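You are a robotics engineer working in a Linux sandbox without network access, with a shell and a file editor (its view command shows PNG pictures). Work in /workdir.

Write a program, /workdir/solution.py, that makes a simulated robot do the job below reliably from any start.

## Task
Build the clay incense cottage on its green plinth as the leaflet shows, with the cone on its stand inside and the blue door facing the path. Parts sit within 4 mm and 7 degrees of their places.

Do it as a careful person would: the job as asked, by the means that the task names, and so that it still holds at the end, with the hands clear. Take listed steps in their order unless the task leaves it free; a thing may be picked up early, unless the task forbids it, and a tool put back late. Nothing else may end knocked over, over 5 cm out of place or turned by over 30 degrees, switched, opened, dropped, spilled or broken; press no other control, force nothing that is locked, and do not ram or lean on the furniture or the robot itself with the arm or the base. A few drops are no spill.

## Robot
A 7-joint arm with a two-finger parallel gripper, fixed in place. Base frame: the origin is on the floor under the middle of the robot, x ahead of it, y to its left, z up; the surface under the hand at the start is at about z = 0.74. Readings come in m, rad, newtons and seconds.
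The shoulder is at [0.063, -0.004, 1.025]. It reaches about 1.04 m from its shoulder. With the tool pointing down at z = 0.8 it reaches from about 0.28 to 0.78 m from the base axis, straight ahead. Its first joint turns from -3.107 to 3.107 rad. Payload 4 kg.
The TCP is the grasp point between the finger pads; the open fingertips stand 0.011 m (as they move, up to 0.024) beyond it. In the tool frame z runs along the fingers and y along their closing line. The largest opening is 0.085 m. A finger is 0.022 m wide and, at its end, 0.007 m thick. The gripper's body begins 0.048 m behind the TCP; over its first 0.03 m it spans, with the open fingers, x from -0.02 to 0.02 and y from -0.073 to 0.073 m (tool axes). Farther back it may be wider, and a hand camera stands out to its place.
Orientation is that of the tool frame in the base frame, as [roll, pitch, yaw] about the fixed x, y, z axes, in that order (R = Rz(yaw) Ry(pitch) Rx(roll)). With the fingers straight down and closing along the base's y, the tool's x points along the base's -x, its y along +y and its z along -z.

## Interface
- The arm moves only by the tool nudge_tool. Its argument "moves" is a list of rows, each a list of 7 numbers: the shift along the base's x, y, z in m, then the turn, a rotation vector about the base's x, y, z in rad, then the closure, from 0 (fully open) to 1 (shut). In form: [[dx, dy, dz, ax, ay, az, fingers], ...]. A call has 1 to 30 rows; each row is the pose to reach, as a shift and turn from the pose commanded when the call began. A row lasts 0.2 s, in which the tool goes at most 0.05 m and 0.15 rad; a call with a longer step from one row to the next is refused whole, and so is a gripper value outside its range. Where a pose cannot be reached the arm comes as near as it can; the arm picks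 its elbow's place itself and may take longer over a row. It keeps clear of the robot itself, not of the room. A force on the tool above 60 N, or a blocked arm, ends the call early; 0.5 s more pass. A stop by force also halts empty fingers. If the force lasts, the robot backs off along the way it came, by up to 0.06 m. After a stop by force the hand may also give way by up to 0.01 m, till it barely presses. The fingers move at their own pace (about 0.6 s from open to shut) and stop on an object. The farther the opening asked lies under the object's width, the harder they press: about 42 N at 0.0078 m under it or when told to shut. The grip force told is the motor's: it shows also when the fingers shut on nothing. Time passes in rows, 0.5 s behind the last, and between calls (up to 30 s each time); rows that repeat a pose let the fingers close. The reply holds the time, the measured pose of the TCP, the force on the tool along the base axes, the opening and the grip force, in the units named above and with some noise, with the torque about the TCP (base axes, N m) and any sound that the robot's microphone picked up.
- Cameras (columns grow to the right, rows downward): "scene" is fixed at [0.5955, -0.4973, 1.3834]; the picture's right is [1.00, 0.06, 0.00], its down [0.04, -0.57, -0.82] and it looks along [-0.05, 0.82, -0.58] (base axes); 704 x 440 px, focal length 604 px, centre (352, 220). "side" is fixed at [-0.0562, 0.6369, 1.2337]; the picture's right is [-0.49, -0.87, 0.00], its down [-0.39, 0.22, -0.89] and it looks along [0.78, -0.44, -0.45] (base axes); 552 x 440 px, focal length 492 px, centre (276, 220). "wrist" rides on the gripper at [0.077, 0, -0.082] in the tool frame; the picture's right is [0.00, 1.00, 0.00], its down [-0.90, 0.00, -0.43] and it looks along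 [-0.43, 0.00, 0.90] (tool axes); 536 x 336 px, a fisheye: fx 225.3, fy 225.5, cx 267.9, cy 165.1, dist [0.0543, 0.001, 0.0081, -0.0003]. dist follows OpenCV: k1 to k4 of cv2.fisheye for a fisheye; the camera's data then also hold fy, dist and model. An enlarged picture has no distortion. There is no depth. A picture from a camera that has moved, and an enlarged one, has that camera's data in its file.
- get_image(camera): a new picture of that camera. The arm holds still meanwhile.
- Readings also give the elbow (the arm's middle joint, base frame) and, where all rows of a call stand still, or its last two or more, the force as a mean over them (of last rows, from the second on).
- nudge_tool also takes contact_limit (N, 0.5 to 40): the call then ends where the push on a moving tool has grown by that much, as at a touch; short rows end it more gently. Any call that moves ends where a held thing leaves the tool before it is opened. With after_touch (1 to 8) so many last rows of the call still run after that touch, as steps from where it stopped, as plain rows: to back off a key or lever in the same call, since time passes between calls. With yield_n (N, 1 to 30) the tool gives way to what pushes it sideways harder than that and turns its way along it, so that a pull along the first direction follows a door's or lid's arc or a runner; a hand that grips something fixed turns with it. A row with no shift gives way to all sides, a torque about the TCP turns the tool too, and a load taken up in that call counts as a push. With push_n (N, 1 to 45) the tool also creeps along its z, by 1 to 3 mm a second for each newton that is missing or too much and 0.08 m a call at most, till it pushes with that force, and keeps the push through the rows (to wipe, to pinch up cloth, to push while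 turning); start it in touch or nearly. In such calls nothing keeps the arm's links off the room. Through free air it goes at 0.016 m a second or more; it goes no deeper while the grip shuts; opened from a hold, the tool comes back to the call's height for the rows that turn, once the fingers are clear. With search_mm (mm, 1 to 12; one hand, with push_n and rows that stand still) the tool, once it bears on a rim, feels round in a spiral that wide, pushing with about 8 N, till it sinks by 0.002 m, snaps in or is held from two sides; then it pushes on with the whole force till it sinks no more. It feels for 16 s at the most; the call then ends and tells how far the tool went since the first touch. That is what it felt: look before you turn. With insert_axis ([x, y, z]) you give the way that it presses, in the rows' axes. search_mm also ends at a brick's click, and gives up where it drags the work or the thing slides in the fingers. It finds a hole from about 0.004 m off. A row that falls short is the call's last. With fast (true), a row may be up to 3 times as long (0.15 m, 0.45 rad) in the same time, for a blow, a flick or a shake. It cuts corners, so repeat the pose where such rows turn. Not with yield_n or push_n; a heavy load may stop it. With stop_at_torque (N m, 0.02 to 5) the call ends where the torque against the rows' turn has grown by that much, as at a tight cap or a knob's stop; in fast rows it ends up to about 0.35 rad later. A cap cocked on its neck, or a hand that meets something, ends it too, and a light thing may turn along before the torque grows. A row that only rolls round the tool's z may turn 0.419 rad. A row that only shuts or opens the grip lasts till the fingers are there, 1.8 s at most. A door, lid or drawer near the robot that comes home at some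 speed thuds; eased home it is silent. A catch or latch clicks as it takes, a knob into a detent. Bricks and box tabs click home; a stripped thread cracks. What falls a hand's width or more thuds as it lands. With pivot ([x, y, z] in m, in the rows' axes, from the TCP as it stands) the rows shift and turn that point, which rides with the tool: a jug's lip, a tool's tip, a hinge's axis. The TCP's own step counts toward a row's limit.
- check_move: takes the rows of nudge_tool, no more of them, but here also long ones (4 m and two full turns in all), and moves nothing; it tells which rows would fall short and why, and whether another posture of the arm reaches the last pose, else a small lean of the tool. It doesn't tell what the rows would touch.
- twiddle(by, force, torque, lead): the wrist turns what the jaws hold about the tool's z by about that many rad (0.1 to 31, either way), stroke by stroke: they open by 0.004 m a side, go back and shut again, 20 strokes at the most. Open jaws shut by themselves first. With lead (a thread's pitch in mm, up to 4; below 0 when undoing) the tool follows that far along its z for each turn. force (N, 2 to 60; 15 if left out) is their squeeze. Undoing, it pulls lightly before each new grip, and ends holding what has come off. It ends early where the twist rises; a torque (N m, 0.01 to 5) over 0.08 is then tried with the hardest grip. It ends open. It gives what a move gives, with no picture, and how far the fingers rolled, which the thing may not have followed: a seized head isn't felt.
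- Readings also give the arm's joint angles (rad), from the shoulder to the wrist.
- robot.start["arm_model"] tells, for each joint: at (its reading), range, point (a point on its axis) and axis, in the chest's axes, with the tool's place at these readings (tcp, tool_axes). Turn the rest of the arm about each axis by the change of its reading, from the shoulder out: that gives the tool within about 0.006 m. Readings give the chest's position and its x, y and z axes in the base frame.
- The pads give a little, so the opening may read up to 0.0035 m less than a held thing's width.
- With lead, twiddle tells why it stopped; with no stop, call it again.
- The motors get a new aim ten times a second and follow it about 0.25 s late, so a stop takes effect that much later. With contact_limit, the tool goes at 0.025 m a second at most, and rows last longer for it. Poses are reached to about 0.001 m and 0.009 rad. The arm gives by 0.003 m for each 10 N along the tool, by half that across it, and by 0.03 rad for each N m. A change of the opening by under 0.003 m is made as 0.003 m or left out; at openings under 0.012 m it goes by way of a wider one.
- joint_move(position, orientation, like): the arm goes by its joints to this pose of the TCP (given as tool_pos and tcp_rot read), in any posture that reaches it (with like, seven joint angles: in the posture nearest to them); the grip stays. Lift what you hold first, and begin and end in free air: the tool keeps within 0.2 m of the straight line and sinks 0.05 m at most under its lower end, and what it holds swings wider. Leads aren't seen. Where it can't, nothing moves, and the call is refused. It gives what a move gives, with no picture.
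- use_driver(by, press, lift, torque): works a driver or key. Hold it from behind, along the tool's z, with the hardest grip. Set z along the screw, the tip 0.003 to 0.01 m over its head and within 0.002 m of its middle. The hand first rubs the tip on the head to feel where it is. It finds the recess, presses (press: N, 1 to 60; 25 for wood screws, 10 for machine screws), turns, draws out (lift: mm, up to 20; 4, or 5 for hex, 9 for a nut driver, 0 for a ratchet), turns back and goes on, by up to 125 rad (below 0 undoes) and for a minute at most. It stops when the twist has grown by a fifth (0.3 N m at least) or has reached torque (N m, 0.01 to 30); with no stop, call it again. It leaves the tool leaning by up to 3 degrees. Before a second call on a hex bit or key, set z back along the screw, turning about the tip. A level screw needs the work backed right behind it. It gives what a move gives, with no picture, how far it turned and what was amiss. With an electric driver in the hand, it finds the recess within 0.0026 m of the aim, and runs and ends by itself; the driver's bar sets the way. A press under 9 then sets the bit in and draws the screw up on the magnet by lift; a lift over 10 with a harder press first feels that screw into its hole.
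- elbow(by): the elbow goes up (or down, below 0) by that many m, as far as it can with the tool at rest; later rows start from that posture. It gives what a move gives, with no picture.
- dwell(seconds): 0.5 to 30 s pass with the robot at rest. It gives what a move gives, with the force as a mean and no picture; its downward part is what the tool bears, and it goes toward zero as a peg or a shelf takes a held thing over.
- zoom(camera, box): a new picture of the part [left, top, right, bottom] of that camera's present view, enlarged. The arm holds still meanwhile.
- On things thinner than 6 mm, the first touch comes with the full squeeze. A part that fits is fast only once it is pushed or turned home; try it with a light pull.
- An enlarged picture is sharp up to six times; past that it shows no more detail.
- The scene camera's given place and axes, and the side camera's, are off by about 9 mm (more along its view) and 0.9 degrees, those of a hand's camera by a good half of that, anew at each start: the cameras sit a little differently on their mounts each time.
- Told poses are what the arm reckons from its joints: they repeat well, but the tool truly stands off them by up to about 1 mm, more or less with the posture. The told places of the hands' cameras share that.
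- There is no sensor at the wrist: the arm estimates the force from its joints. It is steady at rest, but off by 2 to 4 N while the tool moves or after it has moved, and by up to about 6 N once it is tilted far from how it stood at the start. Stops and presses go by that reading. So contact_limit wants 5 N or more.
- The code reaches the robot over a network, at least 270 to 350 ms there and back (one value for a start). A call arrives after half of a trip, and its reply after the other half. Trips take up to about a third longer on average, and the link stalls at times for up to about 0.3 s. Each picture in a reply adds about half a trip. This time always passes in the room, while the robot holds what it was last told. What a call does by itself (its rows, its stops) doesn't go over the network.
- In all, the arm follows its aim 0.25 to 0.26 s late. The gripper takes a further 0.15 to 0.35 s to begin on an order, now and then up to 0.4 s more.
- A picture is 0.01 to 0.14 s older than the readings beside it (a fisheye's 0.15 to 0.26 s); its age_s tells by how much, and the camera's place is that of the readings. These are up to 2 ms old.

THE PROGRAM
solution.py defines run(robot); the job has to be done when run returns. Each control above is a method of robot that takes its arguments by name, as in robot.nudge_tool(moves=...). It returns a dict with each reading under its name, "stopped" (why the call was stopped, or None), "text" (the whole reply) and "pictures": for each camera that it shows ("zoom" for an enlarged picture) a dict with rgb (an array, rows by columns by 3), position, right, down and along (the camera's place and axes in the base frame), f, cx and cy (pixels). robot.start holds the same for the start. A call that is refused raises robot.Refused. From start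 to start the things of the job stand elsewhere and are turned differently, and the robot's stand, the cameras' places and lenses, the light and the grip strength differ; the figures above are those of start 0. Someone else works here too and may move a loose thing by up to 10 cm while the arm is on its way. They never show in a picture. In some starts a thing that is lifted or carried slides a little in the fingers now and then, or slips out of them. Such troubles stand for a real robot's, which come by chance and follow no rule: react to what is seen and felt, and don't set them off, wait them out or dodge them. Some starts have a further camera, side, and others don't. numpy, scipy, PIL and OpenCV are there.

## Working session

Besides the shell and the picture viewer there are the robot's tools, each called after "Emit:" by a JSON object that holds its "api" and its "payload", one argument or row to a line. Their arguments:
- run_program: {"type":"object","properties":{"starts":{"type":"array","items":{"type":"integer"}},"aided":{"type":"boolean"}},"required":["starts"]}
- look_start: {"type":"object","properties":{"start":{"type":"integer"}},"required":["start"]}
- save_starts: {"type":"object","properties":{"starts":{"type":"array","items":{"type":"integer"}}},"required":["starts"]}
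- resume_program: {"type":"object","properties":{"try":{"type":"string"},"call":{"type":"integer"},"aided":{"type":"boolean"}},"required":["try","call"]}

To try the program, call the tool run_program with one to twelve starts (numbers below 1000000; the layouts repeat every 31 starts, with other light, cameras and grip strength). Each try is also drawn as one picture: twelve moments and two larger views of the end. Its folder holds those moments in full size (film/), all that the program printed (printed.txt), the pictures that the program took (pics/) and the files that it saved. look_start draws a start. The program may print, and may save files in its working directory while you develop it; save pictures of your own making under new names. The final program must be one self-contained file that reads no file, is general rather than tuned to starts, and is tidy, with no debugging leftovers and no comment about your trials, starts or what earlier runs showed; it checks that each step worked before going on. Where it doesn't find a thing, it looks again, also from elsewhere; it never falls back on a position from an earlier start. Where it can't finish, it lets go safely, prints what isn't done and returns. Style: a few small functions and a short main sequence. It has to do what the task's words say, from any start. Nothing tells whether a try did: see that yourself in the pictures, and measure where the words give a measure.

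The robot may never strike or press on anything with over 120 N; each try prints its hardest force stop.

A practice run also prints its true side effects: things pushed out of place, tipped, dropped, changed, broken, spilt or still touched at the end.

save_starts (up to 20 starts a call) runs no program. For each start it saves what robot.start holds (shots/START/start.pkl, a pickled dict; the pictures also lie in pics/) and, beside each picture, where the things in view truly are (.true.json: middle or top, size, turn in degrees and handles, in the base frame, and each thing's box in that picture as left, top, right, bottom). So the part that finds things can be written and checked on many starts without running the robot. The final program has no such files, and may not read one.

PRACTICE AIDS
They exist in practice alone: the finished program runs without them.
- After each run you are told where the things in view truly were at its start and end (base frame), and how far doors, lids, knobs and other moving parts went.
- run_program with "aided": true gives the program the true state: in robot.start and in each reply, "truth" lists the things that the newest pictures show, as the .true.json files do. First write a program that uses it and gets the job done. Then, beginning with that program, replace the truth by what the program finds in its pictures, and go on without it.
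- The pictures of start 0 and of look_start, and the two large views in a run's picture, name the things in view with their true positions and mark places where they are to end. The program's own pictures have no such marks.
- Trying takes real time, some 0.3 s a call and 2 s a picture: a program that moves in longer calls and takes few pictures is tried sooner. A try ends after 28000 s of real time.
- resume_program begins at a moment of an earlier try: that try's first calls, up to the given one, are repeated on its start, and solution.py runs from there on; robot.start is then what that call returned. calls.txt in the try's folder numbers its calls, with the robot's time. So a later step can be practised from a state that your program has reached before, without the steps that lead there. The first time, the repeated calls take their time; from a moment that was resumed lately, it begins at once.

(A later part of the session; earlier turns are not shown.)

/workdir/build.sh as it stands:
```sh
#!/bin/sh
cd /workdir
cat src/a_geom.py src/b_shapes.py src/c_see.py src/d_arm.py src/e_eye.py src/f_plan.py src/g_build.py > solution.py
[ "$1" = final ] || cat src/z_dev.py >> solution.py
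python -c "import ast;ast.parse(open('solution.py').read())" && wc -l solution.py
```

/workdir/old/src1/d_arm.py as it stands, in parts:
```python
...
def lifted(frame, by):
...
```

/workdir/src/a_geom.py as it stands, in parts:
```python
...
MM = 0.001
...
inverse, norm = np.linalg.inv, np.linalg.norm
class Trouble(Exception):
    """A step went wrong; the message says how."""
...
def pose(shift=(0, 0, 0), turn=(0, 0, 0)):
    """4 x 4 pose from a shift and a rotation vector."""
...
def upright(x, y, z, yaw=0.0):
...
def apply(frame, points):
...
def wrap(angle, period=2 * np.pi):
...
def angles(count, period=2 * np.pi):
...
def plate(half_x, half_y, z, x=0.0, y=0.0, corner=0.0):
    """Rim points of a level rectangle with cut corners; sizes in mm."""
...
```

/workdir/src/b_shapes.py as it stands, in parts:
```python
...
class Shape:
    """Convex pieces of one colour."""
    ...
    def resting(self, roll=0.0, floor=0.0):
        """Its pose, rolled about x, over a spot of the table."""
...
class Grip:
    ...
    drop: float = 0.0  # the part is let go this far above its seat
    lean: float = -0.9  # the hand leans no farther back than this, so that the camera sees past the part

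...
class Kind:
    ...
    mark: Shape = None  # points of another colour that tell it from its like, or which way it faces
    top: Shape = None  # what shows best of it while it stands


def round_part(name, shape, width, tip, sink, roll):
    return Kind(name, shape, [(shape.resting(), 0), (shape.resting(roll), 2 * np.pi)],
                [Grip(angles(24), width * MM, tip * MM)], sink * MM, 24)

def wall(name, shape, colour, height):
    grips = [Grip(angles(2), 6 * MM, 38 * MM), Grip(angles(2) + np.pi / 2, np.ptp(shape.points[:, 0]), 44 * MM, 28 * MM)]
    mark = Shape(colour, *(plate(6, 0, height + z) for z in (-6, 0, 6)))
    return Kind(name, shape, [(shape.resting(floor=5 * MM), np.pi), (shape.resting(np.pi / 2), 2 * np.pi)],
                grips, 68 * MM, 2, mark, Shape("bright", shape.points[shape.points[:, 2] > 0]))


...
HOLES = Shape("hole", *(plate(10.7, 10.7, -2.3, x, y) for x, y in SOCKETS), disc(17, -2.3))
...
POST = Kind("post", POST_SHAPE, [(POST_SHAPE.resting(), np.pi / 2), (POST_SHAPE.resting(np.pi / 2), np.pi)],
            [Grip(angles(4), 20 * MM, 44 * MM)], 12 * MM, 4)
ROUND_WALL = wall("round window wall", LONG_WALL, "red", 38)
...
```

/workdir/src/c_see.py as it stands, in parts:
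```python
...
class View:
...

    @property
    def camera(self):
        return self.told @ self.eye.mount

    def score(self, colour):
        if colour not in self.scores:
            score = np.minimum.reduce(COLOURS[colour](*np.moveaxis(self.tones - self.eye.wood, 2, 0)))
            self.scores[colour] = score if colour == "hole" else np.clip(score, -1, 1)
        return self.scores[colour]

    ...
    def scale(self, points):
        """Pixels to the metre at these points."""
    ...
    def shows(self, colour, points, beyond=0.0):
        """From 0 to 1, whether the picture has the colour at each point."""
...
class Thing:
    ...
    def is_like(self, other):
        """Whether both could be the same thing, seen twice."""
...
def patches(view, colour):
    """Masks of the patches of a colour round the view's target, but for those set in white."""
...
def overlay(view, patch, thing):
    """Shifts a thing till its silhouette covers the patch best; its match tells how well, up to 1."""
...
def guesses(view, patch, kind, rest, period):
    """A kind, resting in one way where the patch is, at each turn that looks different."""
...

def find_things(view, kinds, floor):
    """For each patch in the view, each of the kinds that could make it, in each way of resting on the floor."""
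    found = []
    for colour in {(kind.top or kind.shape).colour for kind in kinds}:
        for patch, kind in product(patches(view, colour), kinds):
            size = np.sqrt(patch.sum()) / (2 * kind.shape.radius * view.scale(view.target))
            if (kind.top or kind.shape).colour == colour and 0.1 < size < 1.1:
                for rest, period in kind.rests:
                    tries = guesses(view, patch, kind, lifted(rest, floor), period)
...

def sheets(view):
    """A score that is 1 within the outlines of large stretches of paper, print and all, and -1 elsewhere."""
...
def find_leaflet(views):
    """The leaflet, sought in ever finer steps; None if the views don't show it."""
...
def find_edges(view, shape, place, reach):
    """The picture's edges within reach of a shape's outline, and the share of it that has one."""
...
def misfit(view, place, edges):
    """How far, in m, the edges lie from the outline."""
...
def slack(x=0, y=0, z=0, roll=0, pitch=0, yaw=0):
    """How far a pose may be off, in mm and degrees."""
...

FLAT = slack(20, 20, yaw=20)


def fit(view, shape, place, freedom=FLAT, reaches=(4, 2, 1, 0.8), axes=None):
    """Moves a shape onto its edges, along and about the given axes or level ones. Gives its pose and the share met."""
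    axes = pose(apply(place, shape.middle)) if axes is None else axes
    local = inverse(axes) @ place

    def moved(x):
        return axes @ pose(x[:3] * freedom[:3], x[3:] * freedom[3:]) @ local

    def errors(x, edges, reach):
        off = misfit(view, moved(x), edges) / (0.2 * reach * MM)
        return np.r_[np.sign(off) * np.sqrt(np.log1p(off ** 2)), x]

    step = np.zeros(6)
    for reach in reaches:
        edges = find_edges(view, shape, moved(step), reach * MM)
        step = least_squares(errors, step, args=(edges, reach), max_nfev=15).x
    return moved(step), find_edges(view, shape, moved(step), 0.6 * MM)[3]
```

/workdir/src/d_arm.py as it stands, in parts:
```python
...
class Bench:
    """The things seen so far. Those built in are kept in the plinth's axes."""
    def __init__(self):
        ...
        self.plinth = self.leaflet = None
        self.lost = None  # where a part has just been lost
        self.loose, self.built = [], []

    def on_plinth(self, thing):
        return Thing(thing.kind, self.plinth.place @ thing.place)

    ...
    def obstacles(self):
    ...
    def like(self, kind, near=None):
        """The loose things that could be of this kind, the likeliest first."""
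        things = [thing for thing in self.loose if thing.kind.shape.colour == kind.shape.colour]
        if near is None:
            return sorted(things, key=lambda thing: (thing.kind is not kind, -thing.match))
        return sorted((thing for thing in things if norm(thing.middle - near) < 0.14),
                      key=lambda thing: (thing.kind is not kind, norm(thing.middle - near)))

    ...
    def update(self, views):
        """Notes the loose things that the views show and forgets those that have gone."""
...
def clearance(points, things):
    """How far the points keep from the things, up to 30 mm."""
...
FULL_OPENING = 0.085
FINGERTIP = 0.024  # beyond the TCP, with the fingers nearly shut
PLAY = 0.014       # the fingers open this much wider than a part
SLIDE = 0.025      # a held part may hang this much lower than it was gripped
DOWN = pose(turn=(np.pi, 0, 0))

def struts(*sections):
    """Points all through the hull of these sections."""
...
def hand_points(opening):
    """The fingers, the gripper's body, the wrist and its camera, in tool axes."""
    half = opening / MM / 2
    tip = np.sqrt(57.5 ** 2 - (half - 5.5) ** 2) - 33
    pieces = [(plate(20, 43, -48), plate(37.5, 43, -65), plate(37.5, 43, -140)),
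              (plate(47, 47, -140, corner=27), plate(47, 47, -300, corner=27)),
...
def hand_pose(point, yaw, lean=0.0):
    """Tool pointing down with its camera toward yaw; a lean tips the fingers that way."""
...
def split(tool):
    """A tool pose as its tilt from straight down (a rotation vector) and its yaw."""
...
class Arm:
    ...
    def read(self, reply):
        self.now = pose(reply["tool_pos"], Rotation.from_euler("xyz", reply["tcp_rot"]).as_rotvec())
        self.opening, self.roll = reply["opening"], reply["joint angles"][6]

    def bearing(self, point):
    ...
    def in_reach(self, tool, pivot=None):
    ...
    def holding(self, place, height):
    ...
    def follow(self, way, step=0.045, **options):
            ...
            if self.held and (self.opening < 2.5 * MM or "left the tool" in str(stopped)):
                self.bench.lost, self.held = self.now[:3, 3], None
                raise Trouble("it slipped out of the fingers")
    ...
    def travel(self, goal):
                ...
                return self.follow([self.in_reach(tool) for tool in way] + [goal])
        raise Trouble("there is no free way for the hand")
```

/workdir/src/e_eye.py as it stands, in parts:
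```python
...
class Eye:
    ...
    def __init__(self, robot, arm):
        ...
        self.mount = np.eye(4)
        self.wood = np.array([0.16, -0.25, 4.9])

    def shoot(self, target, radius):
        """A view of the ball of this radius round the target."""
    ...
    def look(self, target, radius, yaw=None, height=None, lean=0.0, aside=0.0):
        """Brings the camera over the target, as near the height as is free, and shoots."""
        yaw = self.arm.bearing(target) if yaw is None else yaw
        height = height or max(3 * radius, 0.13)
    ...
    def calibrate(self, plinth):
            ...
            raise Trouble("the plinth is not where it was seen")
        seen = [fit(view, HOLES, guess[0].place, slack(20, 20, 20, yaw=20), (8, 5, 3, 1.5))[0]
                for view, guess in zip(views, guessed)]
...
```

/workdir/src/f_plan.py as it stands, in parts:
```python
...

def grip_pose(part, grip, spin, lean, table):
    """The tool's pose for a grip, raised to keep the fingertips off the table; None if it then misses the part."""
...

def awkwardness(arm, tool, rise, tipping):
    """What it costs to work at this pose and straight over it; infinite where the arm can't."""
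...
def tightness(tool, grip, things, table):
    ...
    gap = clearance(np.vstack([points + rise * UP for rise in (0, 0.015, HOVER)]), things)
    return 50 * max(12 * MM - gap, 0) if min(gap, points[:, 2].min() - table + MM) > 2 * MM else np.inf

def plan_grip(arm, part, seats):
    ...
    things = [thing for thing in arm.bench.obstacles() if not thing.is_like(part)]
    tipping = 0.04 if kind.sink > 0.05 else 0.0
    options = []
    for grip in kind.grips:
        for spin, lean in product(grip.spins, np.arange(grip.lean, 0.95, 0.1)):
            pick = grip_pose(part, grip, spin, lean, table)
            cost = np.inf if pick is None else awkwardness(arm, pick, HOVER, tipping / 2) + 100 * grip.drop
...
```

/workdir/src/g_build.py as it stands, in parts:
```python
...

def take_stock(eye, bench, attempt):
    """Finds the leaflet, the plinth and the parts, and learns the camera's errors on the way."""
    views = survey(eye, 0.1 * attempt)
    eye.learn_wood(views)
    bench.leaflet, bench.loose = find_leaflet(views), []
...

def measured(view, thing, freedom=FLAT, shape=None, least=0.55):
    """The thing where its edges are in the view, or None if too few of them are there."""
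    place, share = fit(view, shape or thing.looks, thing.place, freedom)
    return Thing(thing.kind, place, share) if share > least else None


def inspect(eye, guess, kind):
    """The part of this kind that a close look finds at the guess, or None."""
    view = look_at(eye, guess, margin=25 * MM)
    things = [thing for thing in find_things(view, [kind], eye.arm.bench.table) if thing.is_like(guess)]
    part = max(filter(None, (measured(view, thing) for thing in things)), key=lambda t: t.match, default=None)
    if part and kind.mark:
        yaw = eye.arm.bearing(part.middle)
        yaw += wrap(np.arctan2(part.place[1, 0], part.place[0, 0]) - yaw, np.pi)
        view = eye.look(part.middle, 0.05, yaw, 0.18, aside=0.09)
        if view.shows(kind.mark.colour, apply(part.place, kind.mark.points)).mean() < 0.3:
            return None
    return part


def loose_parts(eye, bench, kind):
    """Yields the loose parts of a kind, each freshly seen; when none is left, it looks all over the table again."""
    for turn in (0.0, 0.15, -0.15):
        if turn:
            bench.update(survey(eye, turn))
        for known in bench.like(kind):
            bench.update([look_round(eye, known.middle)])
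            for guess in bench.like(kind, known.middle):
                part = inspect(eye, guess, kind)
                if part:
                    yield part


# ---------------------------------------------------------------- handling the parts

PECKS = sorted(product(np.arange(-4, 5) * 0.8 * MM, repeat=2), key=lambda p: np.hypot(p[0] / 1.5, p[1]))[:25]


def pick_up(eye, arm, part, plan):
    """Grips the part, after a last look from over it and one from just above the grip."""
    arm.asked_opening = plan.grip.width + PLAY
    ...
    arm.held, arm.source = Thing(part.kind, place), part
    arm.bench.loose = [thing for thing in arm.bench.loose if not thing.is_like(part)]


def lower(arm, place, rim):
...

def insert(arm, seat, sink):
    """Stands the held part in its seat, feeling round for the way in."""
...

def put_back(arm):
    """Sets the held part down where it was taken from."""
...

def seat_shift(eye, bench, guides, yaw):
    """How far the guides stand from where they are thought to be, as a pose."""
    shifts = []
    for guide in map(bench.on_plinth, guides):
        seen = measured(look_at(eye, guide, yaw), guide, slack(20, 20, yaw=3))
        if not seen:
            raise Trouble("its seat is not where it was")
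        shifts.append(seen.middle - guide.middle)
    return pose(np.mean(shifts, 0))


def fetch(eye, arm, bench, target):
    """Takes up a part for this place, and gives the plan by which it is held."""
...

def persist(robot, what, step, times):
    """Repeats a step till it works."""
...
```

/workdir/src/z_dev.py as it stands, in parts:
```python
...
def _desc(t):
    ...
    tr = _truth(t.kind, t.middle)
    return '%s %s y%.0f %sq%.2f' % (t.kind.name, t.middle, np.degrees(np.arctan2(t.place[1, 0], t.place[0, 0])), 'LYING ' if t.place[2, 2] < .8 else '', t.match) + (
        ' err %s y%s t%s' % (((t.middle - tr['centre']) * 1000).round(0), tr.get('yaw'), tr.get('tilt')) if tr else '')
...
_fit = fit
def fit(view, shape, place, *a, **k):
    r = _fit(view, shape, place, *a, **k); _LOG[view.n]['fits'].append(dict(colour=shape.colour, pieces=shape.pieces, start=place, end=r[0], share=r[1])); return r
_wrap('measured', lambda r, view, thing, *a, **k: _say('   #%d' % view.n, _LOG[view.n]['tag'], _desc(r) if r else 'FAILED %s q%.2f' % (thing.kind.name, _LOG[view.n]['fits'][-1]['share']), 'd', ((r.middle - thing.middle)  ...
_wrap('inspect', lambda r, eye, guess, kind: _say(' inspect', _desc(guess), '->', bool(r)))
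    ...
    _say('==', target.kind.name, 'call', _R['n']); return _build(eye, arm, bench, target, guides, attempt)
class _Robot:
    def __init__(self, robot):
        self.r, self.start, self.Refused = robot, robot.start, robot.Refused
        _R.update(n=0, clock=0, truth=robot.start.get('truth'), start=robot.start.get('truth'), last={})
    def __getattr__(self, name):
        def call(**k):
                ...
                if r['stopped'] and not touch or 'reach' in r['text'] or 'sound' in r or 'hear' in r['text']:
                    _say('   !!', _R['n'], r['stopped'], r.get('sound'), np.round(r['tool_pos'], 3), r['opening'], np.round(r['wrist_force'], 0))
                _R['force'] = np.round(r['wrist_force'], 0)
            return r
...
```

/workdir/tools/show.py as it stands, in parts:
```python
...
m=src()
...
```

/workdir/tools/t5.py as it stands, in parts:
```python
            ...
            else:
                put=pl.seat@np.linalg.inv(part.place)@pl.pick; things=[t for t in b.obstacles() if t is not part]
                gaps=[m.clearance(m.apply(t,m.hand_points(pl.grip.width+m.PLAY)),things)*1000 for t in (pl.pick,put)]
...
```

```bash
cd /workdir && python - <<'EOF'
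import pickle,numpy as np,glob
np.set_printoptions(precision=2,suppress=True,linewidth=200)
for s in sorted(int(p.split('/')[1]) for p in glob.glob('shots/*')):
    st=pickle.load(open(f'shots/{s}/start.pkl','rb')); q=np.array(st['joint angles'])
    if abs(q[2])>.1 or s in(0,1): print(s,q,np.array(st['tool_pos']),np.array(st['elbow']),np.array(st['tcp_rot']))
EOF
grep -h '!!' runs/01[456]*/log.txt | cut -c1-100 | head
```

```text
0 [ 0.68  0.39 -0.02  1.29  0.01  1.47  2.44] [0.42 0.3  1.07] [0.19 0.1  1.41] [-3.14  0.   -3.14]
1 [ 1.52  0.14 -0.    1.58  0.    1.42  1.62] [0.08 0.37 1.09] [0.07 0.06 1.44] [-3.14 -0.   -3.14]
2 [ 0.07  0.46 -0.63  1.49  0.28  1.28  2.41] [0.46 0.21 1.01] [0.24 0.01 1.4 ] [3.14 0.   3.14]
4 [ 0.34  0.52 -0.36  1.36  0.19  1.29  2.43] [0.48 0.27 1.  ] [0.26 0.06 1.39] [-3.14  0.   -3.14]
5 [ 0.15  0.51  0.73  1.43 -0.35  1.33 -2.55] [ 0.53 -0.14  1.  ] [0.27 0.03 1.39] [ 3.14  0.   -3.14]
6 [ 0.14  0.49  0.71  1.38 -0.32  1.39 -2.57] [ 0.52 -0.14  1.02] [0.26 0.02 1.39] [ 3.14  0.   -3.14]
7 [ 0.43  0.23 -0.31  1.51  0.07  1.41  2.4 ] [0.37 0.25 1.08] [0.15 0.03 1.43] [ 3.14  0.   -3.14]
8 [-0.51  0.43 -1.16  1.5   0.39  1.47  2.49] [0.45 0.1  1.07] [ 0.2  -0.09  1.41] [-3.14 -0.   -3.14]
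9 [ 0.14  0.55 -0.58  1.42  0.3   1.26  2.4 ] [0.49 0.23 0.98] [0.27 0.02 1.39] [-3.14  0.    3.14]
10 [-0.51  0.63 -0.93  1.43  0.5   1.33  2.7 ] [0.54 0.01 0.99] [ 0.27 -0.13  1.37] [-3.14  0.   -3.14]
11 [-0.53  0.47  0.23  1.41 -0.11  1.27 -2.37] [ 0.44 -0.31  1.  ] [ 0.22 -0.1   1.4 ] [-3.14 -0.   -3.14]
12 [-0.41  0.31 -0.95  1.72  0.27  1.25  2.54] [0.41 0.12 1.02] [ 0.17 -0.06  1.43] [-3.14 -0.   -3.14]
13 [-0.03  0.25  0.64  1.52 -0.15  1.42 -2.46] [ 0.41 -0.2   1.07] [ 0.17 -0.01  1.43] [-3.14  0.    3.14]
14 [ 0.55  0.25 -0.2   1.74  0.06  1.15  2.37] [0.35 0.25 1.  ] [0.15 0.05 1.43] [-3.14  0.    3.14]
15 [ 0.14  0.35 -0.51  1.39  0.17  1.44  2.49] [0.45 0.21 1.07] [0.2  0.01 1.42] [-3.14  0.    3.14]
17 [ 0.18  0.54  0.74  1.48 -0.37  1.27 -2.54] [ 0.53 -0.13  0.98] [0.28 0.03 1.38] [-3.14 -0.   -3.14]
18 [ 2.25 -0.89  1.31  1.64  0.86  1.73  2.25] [ 0.46 -0.    1.04] [ 0.27 -0.25  1.3 ] [-3.14  0.   -3.14]
31 [ 0.26  0.34  0.55  1.54 -0.18  1.31 -2.83] [ 0.49 -0.06  1.03] [0.2  0.03 1.42] [3.14 0.   3.14]
32 [ 2.09 -0.78  1.38  1.58  0.77  1.69  2.48] [ 0.46 -0.05  1.06] [ 0.21 -0.25  1.33] [-3.14  0.    3.14]
34 [ 2.12 -0.81  1.41  1.67  0.79  1.62  2.4 ] [ 0.46 -0.04  1.03] [ 0.23 -0.25  1.32] [-3.14  0.    3.14]
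38 [-0.04  0.22  0.35  1.54 -0.07  1.4  -2.76] [ 0.44 -0.12  1.07] [ 0.15 -0.01  1.44] [-3.14  0.    3.14]
40 [ 0.1   0.22  0.37  1.53 -0.08  1.41 -2.86] [ 0.45 -0.08  1.08] [0.15 0.   1.43] [ 3.14  0.   -3.14]
41 [-0.06  0.42  0.71  1.34 -0.27  1.48 -2.39] [ 0.47 -0.23  1.07] [ 0.24 -0.02  1.41] [-3.14  0.   -3.14]
42 [-0.84  0.79 -1.68  1.56  0.78  1.66  2.33] [0.46 0.   1.05] [ 0.25 -0.23  1.33] [-3.14  0.    3.14]
43 [ 0.05  0.27 -0.55  1.46  0.14  1.45  2.55] [0.42 0.18 1.09] [ 0.17 -0.    1.43] [3.14 0.   3.14]
45 [-0.6   0.45 -1.12  1.61  0.41  1.34  2.57] [0.46 0.07 1.03] [ 0.2  -0.11  1.41] [-3.14  0.   -3.14]
48 [ 0.51  0.29 -0.24  1.62  0.07  1.24  2.38] [0.38 0.26 1.02] [0.17 0.05 1.43] [ 3.14  0.   -3.14]
49 [-0.82  0.84 -1.71  1.6   0.83  1.66  2.27] [0.46 0.01 1.03] [ 0.26 -0.23  1.31] [-3.14  0.    3.14]
50 [ 0.13  0.39  0.55  1.39 -0.2   1.42 -2.73] [ 0.51 -0.1   1.05] [0.22 0.01 1.41] [ 3.14  0.   -3.14]
 538.4    !! 335 stopped in row 4: the force on the tool passed its limit at 61 N (the readings are 
 557.8    !! 345 None None [0.279 0.309 0.864] 0.0198 [-1. -0. -1.]
  35.6    !! 22 None None [0.545 0.294 1.086] 0.0852 [-1. -0. -1.]
  69.9    !! 44 None None [0.543 0.294 1.087] 0.0852 [-2. -1. -2.]
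 103.7    !! 66 None None [0.55  0.293 1.087] 0.0852 [-0. -1. -0.]
```

View /workdir/runs/016_start18/film/03_25s.png

```text
The path /workdir/runs/016_start18/film/03_25s.png does not exist. Please provide a valid path.
```

```bash
cd /workdir && mkdir -p old/v3 && cp src/* old/v3/ && python - <<'EOF'
def edit(p,*pairs):
    s=open(p).read()
    for a,b in pairs:
        assert s.count(a)==1,(p,a,s.count(a))
        s=s.replace(a,b)
    open(p,'w').write(s)

edit('src/b_shapes.py',
('''    grips = [Grip(angles(2), 6 * MM, 38 * MM), Grip(angles(2) + np.pi / 2, np.ptp(shape.points[:, 0]), 44 * MM, 28 * MM)]
    mark = Shape(colour, *(plate(6, 0, height + z) for z in (-6, 0, 6)))
    return Kind(name, shape, [(shape.resting(floor=5 * MM), np.pi), (shape.resting(np.pi / 2), 2 * np.pi)],
                grips, 68 * MM, 2, mark, Shape("bright", shape.points[shape.points[:, 2] > 0]))
''','''    """It stands or leans in its slot, or lies. It is taken by its faces, or else by its edges."""
    rests = [(shape.resting(0, 5 * MM), np.pi), (shape.resting(0.45, 5 * MM), 2 * np.pi),
             (shape.resting(np.pi / 2), 2 * np.pi)]
    grips = [Grip(angles(2), 6 * MM, 30 * MM),
             Grip(angles(2) + np.pi / 2, np.ptp(shape.points[:, 0]), 44 * MM, drop=28 * MM)]
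    mark = Shape(colour, *(plate(6, 0, height + z) for z in (-6, 0, 6)))
    return Kind(name, shape, rests, grips, 68 * MM, 2, mark, Shape("bright", shape.points[shape.points[:, 2] > 0]))
'''),
("20 * MM, 44 * MM)], 12","20 * MM, 40 * MM)], 12"),
("    lean: float = -0.9  #","    lean: float = -1.6  #"))

edit('src/c_see.py',
('''    @property
    def looks(self):
        """The shape that the camera is to look for."""
        return self.kind.top if self.kind.top and self.place[2, 2] > 0.7 else self.kind.shape
''','''    @property
    def stands(self):
        return self.place[2, 2] > 0.99

    @property
    def looks(self):
        """The shape that the camera is to look for."""
        return self.kind.top if self.kind.top and self.stands else self.kind.shape
'''),
('''    for colour in {(kind.top or kind.shape).colour for kind in kinds}:
        for patch, kind in product(patches(view, colour), kinds):
            size = np.sqrt(patch.sum()) / (2 * kind.shape.radius * view.scale(view.target))
            if (kind.top or kind.shape).colour == colour and 0.1 < size < 1.1:
''','''    for colour in sorted({colour for kind in kinds for colour in kind.colours}):
        for patch, kind in product(patches(view, colour), kinds):
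            size = np.sqrt(patch.sum()) / (2 * kind.shape.radius * view.scale(view.target))
            if colour in kind.colours and 0.1 < size < 1.1:
'''),
('''FLAT = slack(20, 20, yaw=20)


def fit(view, shape, place, freedom=FLAT, reaches=(4, 2, 1, 0.8), axes=None):
    """Moves a shape onto its edges, along and about the given axes or level ones. Gives its pose and the share met."""
    axes = pose(apply(place, shape.middle)) if axes is None else axes
    local = inverse(axes) @ place

    def moved(x):
        return axes @ pose(x[:3] * freedom[:3], x[3:] * freedom[3:]) @ local

    def errors(x, edges, reach):
        off = misfit(view, moved(x), edges) / (0.2 * reach * MM)
        return np.r_[np.sign(off) * np.sqrt(np.log1p(off ** 2)), x]

    step = np.zeros(6)
    for reach in reaches:
        edges = find_edges(view, shape, moved(step), reach * MM)
        step = least_squares(errors, step, args=(edges, reach), max_nfev=15).x
    return moved(step), find_edges(view, shape, moved(step), 0.6 * MM)[3]
''','''FLAT, FREE = slack(20, 20, yaw=20), slack(20, 20, 20, 20, 20, 20)


def fit(views, shape, place, freedom=FLAT, reaches=(4, 2, 1, 0.8)):
    """Moves a shape onto its edges in the views. Gives its pose and the share of its outline that is met."""
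    middle = apply(place, shape.middle)
    centred = pose(-middle) @ place

    def moved(x):
        return pose(middle + x[:3] * freedom[:3], x[3:] * freedom[3:]) @ centred

    def errors(x, found, reach):
        off = np.concatenate([misfit(view, moved(x), edges) for view, edges in zip(views, found)]) / (0.2 * reach * MM)
        return np.r_[np.sign(off) * np.sqrt(np.log1p(off ** 2)), x]

    step = np.zeros(6)
    for reach in reaches:
        found = [find_edges(view, shape, moved(step), reach * MM) for view in views]
        step = least_squares(errors, step, args=(found, reach), max_nfev=15).x
    return moved(step), np.mean([find_edges(view, shape, moved(step), 0.6 * MM)[3] for view in views])
'''))
edit('src/b_shapes.py',('''    top: Shape = None  # what shows best of it while it stands
''','''    top: Shape = None  # what shows best of it while it stands

    @property
    def colours(self):
        return {self.shape.colour, (self.top or self.shape).colour}
'''))
edit('src/e_eye.py',("seen = [fit(view, HOLES","seen = [fit([view], HOLES"))
EOF
cat > tools/t11.py <<'EOF'
import sys,glob; sys.path.insert(0,'tools')
from show import *
for r in sys.argv[1:]:
    L=log(r); V=[view(e,L) for e in L[:14]]; b=m.Bench(); t0=time.time(); b.leaflet=m.find_leaflet(V); b.update(V)
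    T={(t['name'],tuple(t['centre'])):t for e in L[:14] for t in e['truth']}; o=[]
    for t in b.loose:
        c=[(np.linalg.norm(t.middle-x['centre'])*1e3,x['name']) for x in T.values() if t.kind.name.split()[-1] in x['name']]
        d,n=min(c,default=(999,''))
        if d>4 or t.kind.name not in n or not t.stands: o.append('%s%s q%.2f %s'%(t.kind.name[:4],'' if t.stands else '/%.0f'%np.degrees(np.arccos(t.place[2,2])),t.match,'d%.0f %s'%(d,n[:4]) if d<40 else t.middle[:2].round(2)))
    print(r,len(b.loose),'%.0fs'%(time.time()-t0),' | '.join(o))
EOF
python tools/t11.py 2 4 10 11 12 13 14 15 16 17 19
```

```text
2 14 26s stan/90 q0.88 d4 ince | roun/26 q0.83 d4 door | roun/90 q0.75 [0.25 0.13]
4 16 23s squa q0.80 [0.78 0.55] | squa q0.80 d4 squa | squa q0.77 d8 roun | roun q0.76 d3 door | dryi q0.66 [ 0.59 -0.18]
10 17 26s stan/90 q0.87 d4 ince | roun/90 q0.82 [0.23 0.13] | roun q0.82 d1 door | roun/26 q0.78 [0.24 0.15] | roun/26 q0.71 [0.04 0.31] | squa/26 q0.56 [0.85 0.6 ]
11 16 29s stan/90 q0.88 d4 ince | roun q0.80 d3 door | roun/26 q0.74 [0.25 0.13] | roun/26 q0.73 [ 0.31 -0.01] | post q0.62 [0.38 0.49]
12 16 24s stan/90 q0.86 d4 ince | squa/90 q0.85 [0.24 0.12] | squa/26 q0.81 [0.25 0.14]
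13 15 25s stan/90 q0.87 d4 ince | roun/90 q0.82 [0.24 0.12] | squa/26 q0.79 [0.25 0.14]
14 13 19s roun q0.80 d1 door
15 17 23s stan/90 q0.86 d4 ince | roun q0.81 d1 door | squa q0.75 d7 roun | squa q0.71 [0.97 0.25] | dryi q0.69 [ 0.55 -0.17] | dryi q0.61 [ 0.69 -0.34]
16 14 22s stan/90 q0.86 d4 ince | roun/26 q0.75 [0.24 0.13]
17 17 23s stan/90 q0.85 d4 ince | roun/90 q0.74 [0.25 0.14] | squa/90 q0.72 [0.03 0.27] | squa/26 q0.70 [0.03 0.28]
19 14 22s roun q0.86 d1 door | roun/90 q0.74 [0.25 0.13]
```

```bash
cd /workdir && python tools/show.py 10:0:- 10:0:white 10:1:- 10:1:white; grep -c "stand.*LYING" runs/016_start{2,10,11,12}/log.txt
```

```text
runs/016_start2/log.txt:1
runs/016_start10/log.txt:1
runs/016_start11/log.txt:1
runs/016_start12/log.txt:1
```

View /workdir/tmp/m.png

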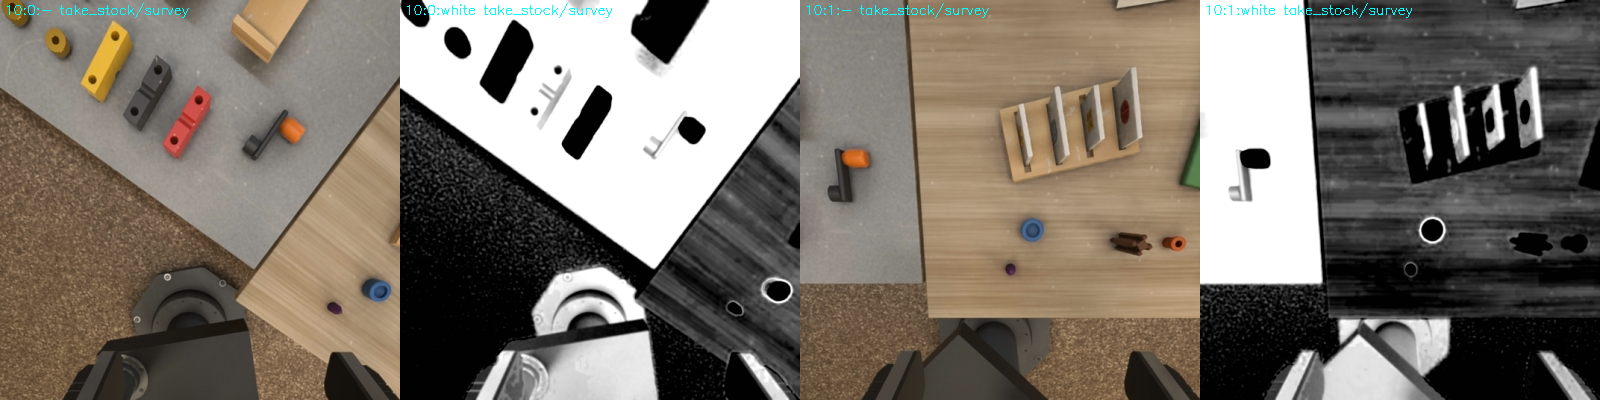

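```bash
cd /workdir && cat > tools/ed.py <<'EOF'
def edit(p,*pairs):
    s=open(p).read()
    for a,b in pairs:
        assert s.count(a)==1,(p,a,s.count(a))
        s=s.replace(a,b)
    open(p,'w').write(s)
def block(p,start,end,new):
    s=open(p).read(); i=s.index(start); j=s.index(end,i) if end else len(s)
    open(p,'w').write(s[:i]+new+s[j:])
EOF
python - <<'EOF'
import sys; sys.path.insert(0,'tools')
from ed import *
edit('src/b_shapes.py',('''
    @property
    def colours(self):
        return {self.shape.colour, (self.top or self.shape).colour}
''',''))
block('src/c_see.py','def find_things(','def sheets(','''def find_things(view, kinds, floor, colour=None):
    """For each patch in the view, each of the kinds that could make it, in each way of resting on the floor."""
    found, masks = [], cache(lambda name: list(patches(view, name)))
    for kind in kinds:
        for patch in masks(colour or (kind.top or kind.shape).colour):
            if 0.1 < np.sqrt(patch.sum()) / (2 * kind.shape.radius * view.scale(view.target)) < 1.1:
                for rest, period in kind.rests:
                    tries = guesses(view, patch, kind, lifted(rest, floor), period)
                    found.append(max((overlay(view, patch, guess) for guess in tries), key=lambda t: t.match))
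    return [thing for thing in found if thing.match > 0.55]


''')

edit('src/d_arm.py',
('''SLIDE = 0.025 ''','''SLIDE = 0.04  '''),
('''        things = [thing for thing in self.loose if thing.kind.shape.colour == kind.shape.colour]
        if near is None:
            return sorted(things, key=lambda thing: (thing.kind is not kind, -thing.match))
''','''        things = [thing for thing in self.loose if thing.kind.shape.colour == kind.shape.colour]
        if near is None:
            return sorted(things, key=lambda thing: (thing.kind is not kind, -thing.match))
'''),
('''        self.lost = None  # where a part has just been lost
        self.loose, self.built = [], []
''','''        self.loose, self.built = [], []
        self.cleared = []  # spots of the table that parts have been taken from
        self.lost = []     # where a part has just been lost
'''),
("self.bench.lost, self.held = self.now[:3, 3], None","self.bench.lost, self.held = [self.now[:3, 3]], None"),
('''FINGERTIP = 0.024  # beyond the TCP, with the fingers nearly shut
''',''),
('''def struts(*sections):''','''def fingertip(opening):
    """How far the fingertips stand beyond the TCP."""
    return np.sqrt(0.0575 ** 2 - (opening / 2 - 0.0055) ** 2) - 0.033


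def struts(*sections):'''),
('''    half = opening / MM / 2
    tip = np.sqrt(57.5 ** 2 - (half - 5.5) ** 2) - 33
''','''    half, tip = opening / MM / 2, fingertip(opening) / MM
'''),
('''        self.opening, self.roll = reply["opening"], reply["joint angles"][6]
''','''        self.opening, self.swivel, self.roll = reply["opening"], reply["joint angles"][0], reply["joint angles"][6]
'''),
('''        raise Trouble("there is no free way for the hand")
''','''        raise Trouble("there is no free way for the hand")

    def square_up(self):
        """Turns the shoulder to face the hand, high over the table, if it faces away."""
        bearing = self.bearing(self.now[:3, 3])
        if abs(wrap(self.swivel - bearing)) > 1.2:
            self.follow([self.in_reach(lifted(self.aim, max(self.bench.table + 0.42 - self.aim[2, 3], 0)))])
            tool = self.in_reach(upright(0, 0, 0, bearing) @ hand_pose((0.45, 0, self.aim[2, 3]), 0, 0.2))
            self.read(self.robot.joint_move(position=tool[:3, 3].tolist(), like=[bearing, 0.2, 0, 1.3, 0, 1.5, 0],
                                            orientation=Rotation.from_matrix(tool[:3, :3]).as_euler("xyz").tolist()))
            self.aim = self.now
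'''))

edit('src/e_eye.py',
('''        self.wood = np.array([0.16, -0.25, 4.9])
''','''        self.wood = np.array([0.16, -0.25, 4.9])
        self.swing = 0.0  # turns the looks, to see past a shadow or a neighbour
'''),
("yaw = self.arm.bearing(target) if yaw is None else yaw","yaw = self.arm.bearing(target) + self.swing if yaw is None else yaw"))

block('src/f_plan.py','def grip_pose(','def awkwardness(','''def grip_pose(part, grip, spin, lean, floor):
    """The tool's pose for a grip, raised to keep the fingertips off the floor; None if it then misses the part."""
    pads, tip = grip.tip + 11 * MM * abs(np.sin(lean)) + 10 * MM * np.cos(lean), fingertip(grip.width)
    tool = part.place @ hand_pose((0, 0, pads), spin, lean) @ pose((0, 0, 10 * MM - tip))
    rise = max(floor + MM - apply(tool, plate(11, grip.width / MM / 2 + 8, tip / MM))[:, 2].min(), 0)
    return lifted(tool, rise) if rise < 16 * MM and tool[2, 2] < -0.6 else None


''')
edit('src/f_plan.py',
('''    tipping = 0.04 if kind.sink > 0.05 else 0.0
''','''    floor = max(apply(part.place, kind.shape.points)[:, 2].min(), table)
    tipping = 0.04 if kind.sink > 0.05 else 0.0
'''),
("np.arange(grip.lean, 0.95, 0.1)","np.arange(grip.lean, 1.65, 0.1)"),
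("pick = grip_pose(part, grip, spin, lean, table)","pick = grip_pose(part, grip, spin, lean, floor)"),
("points[:, 2].min() - table + MM) > 2 * MM","points[:, 2].min() - table + 2 * MM) > 2 * MM"))

block('src/g_build.py','def take_stock(','    views = survey(','''def take_stock(eye, bench, attempt):
    """Finds the leaflet, the plinth and the parts, and learns the camera's errors on the way."""
    eye.arm.square_up()
''')
block('src/g_build.py','def measured(','# ---------------------------------------------------------------- handling','''def measured(view, thing, freedom=FLAT, shape=None, least=0.55):
    """The thing where its edges are in the view, or None if too few of them are there."""
    place, share = fit([view], shape or thing.looks, thing.place, freedom)
    return Thing(thing.kind, place, share) if share > least else None


def best(things):
    return max(filter(None, things), key=lambda thing: thing.match, default=None)


def readings(view, guess, kind, floor):
    """The ways in which a part of this kind could rest on the floor to look like what is at the guess."""
    return [thing for thing in find_things(view, [kind], floor, kind.shape.colour) if thing.is_like(guess)]


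def seen_all_round(eye, view, guess, kind):
    """The part, which may have fallen or rest on something, as two more looks from the sides show it; or None."""
    starts = [thing for rise in (0, 0.015, 0.03) for thing in readings(view, guess, kind, eye.arm.bench.table + rise)]
    if not starts:
        return None
    views = [view] + [look_at(eye, starts[0], margin=30 * MM, aside=aside) for aside in (0.08, -0.08)]
    part = best(Thing(kind, *fit(views, kind.shape, start.place, FREE, (10, 6, 4, 2, 1, 0.8))) for start in starts)
    return part if part.match > 0.5 else None


def inspect(eye, guess, kind):
    """The part of this kind that a close look finds at the guess, or None."""
    view = look_at(eye, guess, margin=25 * MM)
    part = best(measured(view, thing) for thing in readings(view, guess, kind, eye.arm.bench.table))
    if not (part and part.stands and part.match > 0.8):
        part = seen_all_round(eye, view, guess, kind)
    if part and kind.mark:
        yaw = eye.arm.bearing(part.middle)
        yaw += wrap(np.arctan2(part.place[1, 0], part.place[0, 0]) - yaw, np.pi)
        view = eye.look(part.middle, 0.05, yaw, 0.18, aside=0.09) if part.stands else view
        if view.shows(kind.mark.colour, apply(part.place, kind.mark.points)).mean() < 0.3:
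            return None
    return part


def loose_parts(eye, bench, kind):
    """Yields the loose parts of a kind, each freshly seen; when none is left, it looks all over the table again."""
    for far_and_wide in (False, True):
        if far_and_wide:
            bench.update(survey(eye, 0.15 * eye.swing))
        spots, bench.lost, tried = bench.lost + [known.middle for known in bench.like(kind)], [], []
        for spot in spots:
            bench.update([look_round(eye, spot)])
            for guess in bench.like(kind, spot):
                if not any(map(guess.is_like, tried)):
                    tried.append(guess)
                    yield from filter(None, [inspect(eye, guess, kind)])


''')
edit('src/d_arm.py',
('''        return sorted((thing for thing in things if norm(thing.middle - near) < 0.14),
                      key=lambda thing: (thing.kind is not kind, norm(thing.middle - near)))''',
'''        return sorted((thing for thing in things if norm((thing.middle - near)[:2]) < 0.14),
                      key=lambda thing: (thing.kind is not kind, norm((thing.middle - near)[:2])))'''))
edit('src/g_build.py',
('''PECKS = sorted(product(np.arange(-4, 5) * 0.8 * MM, repeat=2), key=lambda p: np.hypot(p[0] / 1.5, p[1]))[:25]''',
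 '''PECKS = sorted(product(np.arange(-5, 6) * 0.8 * MM, repeat=2), key=lambda p: np.hypot(p[0] / 1.9, p[1]))[:35]'''),
('''    arm.bench.loose = [thing for thing in arm.bench.loose if not thing.is_like(part)]
''','''    arm.bench.loose = [thing for thing in arm.bench.loose if not thing.is_like(part)]
    arm.bench.cleared += [part.middle] * (not part.kind.mark)
'''))
block('src/g_build.py','def insert(','def put_back(','''def insert(arm, seat, grip):
    """Stands the held part in its seat, feeling round for the way in."""
    sink, slide = arm.held.kind.sink - grip.drop, 0.0
    arm.travel(arm.holding(seat, sink + SLIDE))
    foot = upright(*seat[:3, 3], split(arm.aim)[1])
    for x, y in PECKS:
        swing = -x / grip.tip if slide else 0.0  # a part that has slid may hang askew from the fingertips
        spot = foot @ pose((x, y, 0), (0, swing, 0)) @ inverse(foot) @ seat
        arm.follow([arm.holding(spot, sink + SLIDE)])
        height = lower(arm, spot, sink + slide)
        if height < min(sink / 2, SLIDE):
            return
        arm.follow([arm.holding(spot, sink + SLIDE)], 10 * MM)
        if sink < SLIDE and abs(height - sink) > 2.5 * MM:
            raise Trouble("it has slid in the fingers")
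        if not slide and height > sink + 4 * MM:
            slide = height - sink
    raise Trouble("it does not go into its seat")


''')
block('src/g_build.py','def fetch(','def persist(','''def lay_handier(eye, arm, part):
    """Lays a fallen part down again on a clear spot, with its foot pointing away from the robot."""
    bench, shape = arm.bench, part.kind.shape
    others = [thing for thing in bench.obstacles() if not thing.is_like(part)]
    level = lifted(part.kind.rests[-1][0], bench.table)
    places = [upright(x, y, 0, arm.bearing((x, y)) + np.pi / 2 + turn) @ level @ upright(0, 0, 0, spin)
              for x, y, _ in [part.middle] + bench.cleared for turn in (0, 0.6, -0.6) for spin in angles(2)]
    plan = plan_grip(arm, part, [place for place in places if clearance(apply(place, shape.points), others) > 25 * MM])
    if plan:
        pick_up(eye, arm, part, plan)
        arm.source = Thing(part.kind, plan.seat)
        put_back(arm)
        raise Trouble("it had to be laid down another way")


def fetch(eye, arm, bench, target):
    """Takes up a part for this place, and gives the plan by which it is held."""
    seats = [bench.plinth.place @ target.place @ upright(0, 0, 0, turn) for turn in angles(target.kind.turns)]
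    for part in loose_parts(eye, bench, target.kind):
        plan = plan_grip(arm, part, seats)
        if plan:
            pick_up(eye, arm, part, plan)
            return plan
        if abs(part.place[2, 2]) < 0.7:
            lay_handier(eye, arm, part)
    raise Trouble("none is to be seen where the hand can take it")


def build_in(eye, arm, bench, target, guides, attempt):
    """Fetches a part, puts it in its seat and checks that it stands there."""
    eye.swing = 0.3 * attempt * (-1) ** attempt
    if arm.held:
        put_back(arm)
    if attempt:
        arm.square_up()
        find_plinth(eye, bench)
    plan = fetch(eye, arm, bench, target)
    shift = seat_shift(eye, bench, guides, split(plan.seat @ plan.tool)[1])
    insert(arm, lifted(shift @ plan.seat, plan.grip.drop), plan.grip)
    arm.let_go()
    bench.built.append(target)
    placed = Thing(target.kind, shift @ bench.on_plinth(target).place)
    seen = measured(look_at(eye, placed, split(arm.aim)[1]), placed)
    if not seen or norm(seen.middle - placed.middle) > 3 * MM:
        bench.built.pop()
        bench.lost = [placed.middle]
        raise Trouble("it does not stand in its seat")


''')
EOF
grep -n "FINGERTIP" src/*; cat tools/mont.py
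```

```text
import sys, cv2, numpy as np
def mont(files, out, cols=2, scale=1.0, label=True):
    ims=[cv2.imread(f) if isinstance(f,str) else f for f in files]
    h=max(i.shape[0] for i in ims); w=max(i.shape[1] for i in ims)
    rows=(len(ims)+cols-1)//cols
    M=np.zeros((rows*h,cols*w,3),np.uint8)
    for k,i in enumerate(ims):
        i=i.copy()
        if label and isinstance(files[k],str): cv2.putText(i,files[k][-34:],(4,14),0,0.45,(0,255,255),1)
        M[k//cols*h:k//cols*h+i.shape[0],k%cols*w:k%cols*w+i.shape[1]]=i
    if scale!=1: M=cv2.resize(M,None,fx=scale,fy=scale,interpolation=cv2.INTER_AREA if scale<1 else cv2.INTER_CUBIC)
    cv2.imwrite(out,M)
if __name__=='__main__':
    mont(sys.argv[4:],sys.argv[1],int(sys.argv[2]),float(sys.argv[3]))
```

```bash
cd /workdir && python - <<'EOF'
import sys; sys.path.insert(0,'tools')
from ed import *
edit('src/g_build.py',
('''    places = [upright(x, y, 0, arm.bearing((x, y)) + np.pi / 2 + turn) @ level @ upright(0, 0, 0, spin)
              for x, y, _ in [part.middle] + bench.cleared for turn in (0, 0.6, -0.6) for spin in angles(2)]
''','''    places = [upright(x, y, 0, arm.bearing((x, y)) - np.pi / 2 + turn) @ level
              for x, y, _ in [part.middle] + bench.cleared for turn in (0, 0.6, -0.6)]
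'''),
('''    if not (part and part.stands and part.match > 0.8):
        part = seen_all_round(eye, view, guess, kind)
''','''    if not part or part.match < 0.85:
        part = best([part, seen_all_round(eye, view, guess, kind)])
    if part and kind is POST and part.place[:2, 2] @ part.middle[:2] > 0.1:
        part.place = part.place @ pose(2 * kind.shape.middle, (0, np.pi, 0))  # either end of a post can be its foot
'''),
('''def seat_shift(eye, bench, guides, yaw):
    """How far the guides stand from where they are thought to be, as a pose."""
    shifts = []
    for guide in map(bench.on_plinth, guides):
        seen = measured(look_at(eye, guide, yaw), guide, slack(20, 20, yaw=3))
        if not seen:
            raise Trouble("its seat is not where it was")
        shifts.append(seen.middle - guide.middle)
    return pose(np.mean(shifts, 0))
''','''def offset_of(eye, thing, yaw, most):
    """How far a thing on the plinth stands from where it is thought to be; it is trouble if that is too far."""
    for turn in (0.0, -np.copysign(0.7, eye.arm.roll)):
        seen = measured(look_at(eye, thing, yaw + turn), thing, slack(20, 20, yaw=5))
        if seen and norm(seen.middle - thing.middle) < most:
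            return seen.middle - thing.middle
    eye.arm.bench.lost = [thing.middle]
    raise Trouble(f"the {thing.kind.name} is not in its place")
'''),
('''    shift = seat_shift(eye, bench, guides, split(plan.seat @ plan.tool)[1])
''','''    yaw = split(plan.seat @ plan.tool)[1]
    shift = pose(np.mean([offset_of(eye, bench.on_plinth(guide), yaw, 8 * MM) for guide in guides], 0))
'''),
('''    bench.built.append(target)
    placed = Thing(target.kind, shift @ bench.on_plinth(target).place)
    seen = measured(look_at(eye, placed, split(arm.aim)[1]), placed)
    if not seen or norm(seen.middle - placed.middle) > 3 * MM:
        bench.built.pop()
        bench.lost = [placed.middle]
        raise Trouble("it does not stand in its seat")
''','''    bench.plinth.place = shift @ bench.plinth.place
    bench.loose.append(bench.on_plinth(target))
    offset_of(eye, bench.loose[-1], yaw, 3 * MM)
    bench.loose.pop()
    bench.built.append(target)
'''))
edit('src/z_dev.py',
("_R['force'] = np.round(r['wrist_force'], 0)","_R['force'] = np.round(r['wrist_force'], 0); _R['q'] = r['joint angles']"),
("_say('   !!', _R['n'], r['stopped'], r.get('sound'),","_say('   !!', _R['n'], r['stopped'], r['text'][-150:].replace('\\n', ' '), np.round(r['joint angles'], 1),"),
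('''def fit(view, shape, place, *a, **k):
    r = _fit(view, shape, place, *a, **k); _LOG[view.n]['fits'].append(dict(colour=shape.colour, pieces=shape.pieces, start=place, end=r[0], share=r[1])); return r
''','''def fit(views, shape, place, *a, **k):
    r = _fit(views, shape, place, *a, **k)
    for view in views: _LOG[view.n]['fits'].append(dict(colour=shape.colour, pieces=shape.pieces, start=place, end=r[0], share=r[1]))
    return r
_wrap('seen_all_round', lambda r, eye, view, *a: _say('   #%d all round' % view.n, _desc(r)))
'''),
("'LYING ' if t.place[2, 2] < .8 else ''","'' if t.place[2, 2] > .999 else 'TILT%.0f ' % np.degrees(np.arccos(t.place[2, 2]))"),
('''class _Robot:''','''_DROPS = 0
_travel = Arm.travel
def _travel2(self, goal):
    k = self.held and self.held.kind
    if not k or _R.get('src') is self.source or len(self.bench.built) not in _R['drops']: return _travel(self, goal)
    _R['src'] = self.source; _R['drops'].remove(len(self.bench.built)); rng = _R['rng']
    up = rng.uniform(.015, .11); side = np.r_[(goal[:2, 3] - self.aim[:2, 3]) / norm(goal[:2, 3] - self.aim[:2, 3]) * rng.uniform(0, .08) * (up > .085), 0]
    self.follow([self.in_reach(lifted(self.aim, up))]); self.follow([self.in_reach(pose(side) @ self.aim @ pose(turn=(rng.normal(0, .05), rng.normal(0, .08), 0)))])
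    self.held = None; self.set_opening(self.opening + .005); self.robot.dwell(seconds=1.0); self.set_opening(0.0)
    self.bench.lost = [self.now[:3, 3]]
    raise Trouble('DROPPED from %.0f, %.0f aside' % (up * 1000, norm(side) * 1000))
Arm.travel = _travel2
class _Robot:'''),
("        _R.update(n=0,","        rng = np.random.default_rng(int(abs(robot.start['tool_pos'][1]) * 1e4)); _R.update(rng=rng, drops=set(rng.choice(12, _DROPS, False).tolist()))\n        _R.update(n=0,"))
EOF
./build.sh && sed -i 's/pl.seat@np.linalg.inv(part.place)@pl.pick/pl.seat@pl.tool; pl.pick=part.place@pl.tool/' tools/t5.py && python tools/t5.py 0 2 4 8 10 11 12 14 16 18 | cut -c1-200
```

```text
1211 solution.py
0 r0.68 sta:0.0g5 con:0.1g4 pos:0.3 pos:0.0 pos:0.1 pos:0.0 rou:0.0g5 squ:0.0g5 squ:0.0g5o16 doo:0.1 roo:0.2 chi:0.0g5 5s
2 r0.61 sta:0.0g5 con:0.1g4 pos:0.0 pos:0.1 pos:0.0 pos:0.0 rou:0.0g5 squ:0.0g5 squ:0.0g5 doo:0.1 roo:0.0 chi:0.0g5 6s
4 r0.64 sta:0.0g5 con:0.1g4 pos:0.0 pos:0.0 pos:0.4 pos:0.0 rou:0.0g5 squ:0.0g5 squ:0.0g5 doo:0.0 roo:0.6 chi:0.0g5 5s
8 r0.66 sta:0.0g5 con:0.1g4 pos:0.0 pos:0.0 pos:0.0 pos:0.0 rou:0.0g5 squ:0.0g5 squ:0.0g5 doo:0.0 roo:0.4 chi:nang5 6s
10 r0.61 sta:0.0g5 con:0.1g4 pos:0.0 pos:nan pos:0.0 pos:0.0 rou:0.0g5 squ:0.0g5 squ:0.0g5 doo:0.1 roo:0.2 chi:0.0g5 6s
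11 r0.56 sta:0.0g5 con:0.1g4 pos:0.0 pos:0.0 pos:0.0 pos:0.0 rou:0.0g5 squ:0.0g5 squ:0.0g5 doo:0.0 roo:0.0 chi:0.0g5 5s
12 r0.49 sta:0.0g5 con:0.1g4 pos:0.0 pos:nan pos:0.0 pos:0.0 rou:0.0g5 squ:0.0g5 squ:0.0g5 doo:0.0 roo:0.0 chi:0.0g5 6s
14 r0.62 sta:0.0g5 con:0.1g4 pos:0.0 pos:0.0 pos:0.0 pos:0.0 rou:0.0g5 squ:0.0g5 squ:0.0g5 doo:0.0 roo:0.4 chi:0.0g5 6s
16 r0.64 sta:0.0g5 con:0.2g4 pos:0.1 pos:nan pos:0.1 pos:0.0 rou:0.0g5 squ:0.0g5 squ:0.0g5 doo:0.0 roo:0.1 chi:0.0g5 4s
18 r0.66 sta:0.0g5 con:0.1g4 pos:0.0 pos:0.0 pos:nan pos:0.0 rou:0.0g5 squ:0.0g5 squ:0.0g5 doo:0.0 roo:0.1 chi:0.0g5 5s/workdir/tools/t5.py:41: RuntimeWarning: invalid value encountered in arccos
  o.append('%s:%.1f'%(k.name[:3],np.arccos(-pl.pick[2,2]))+('g%d'%min(gaps) if min(gaps)<9 else '')+('o%d'%ov if ov>0 else '')+('E' if pl.grip.drop else ''))
```

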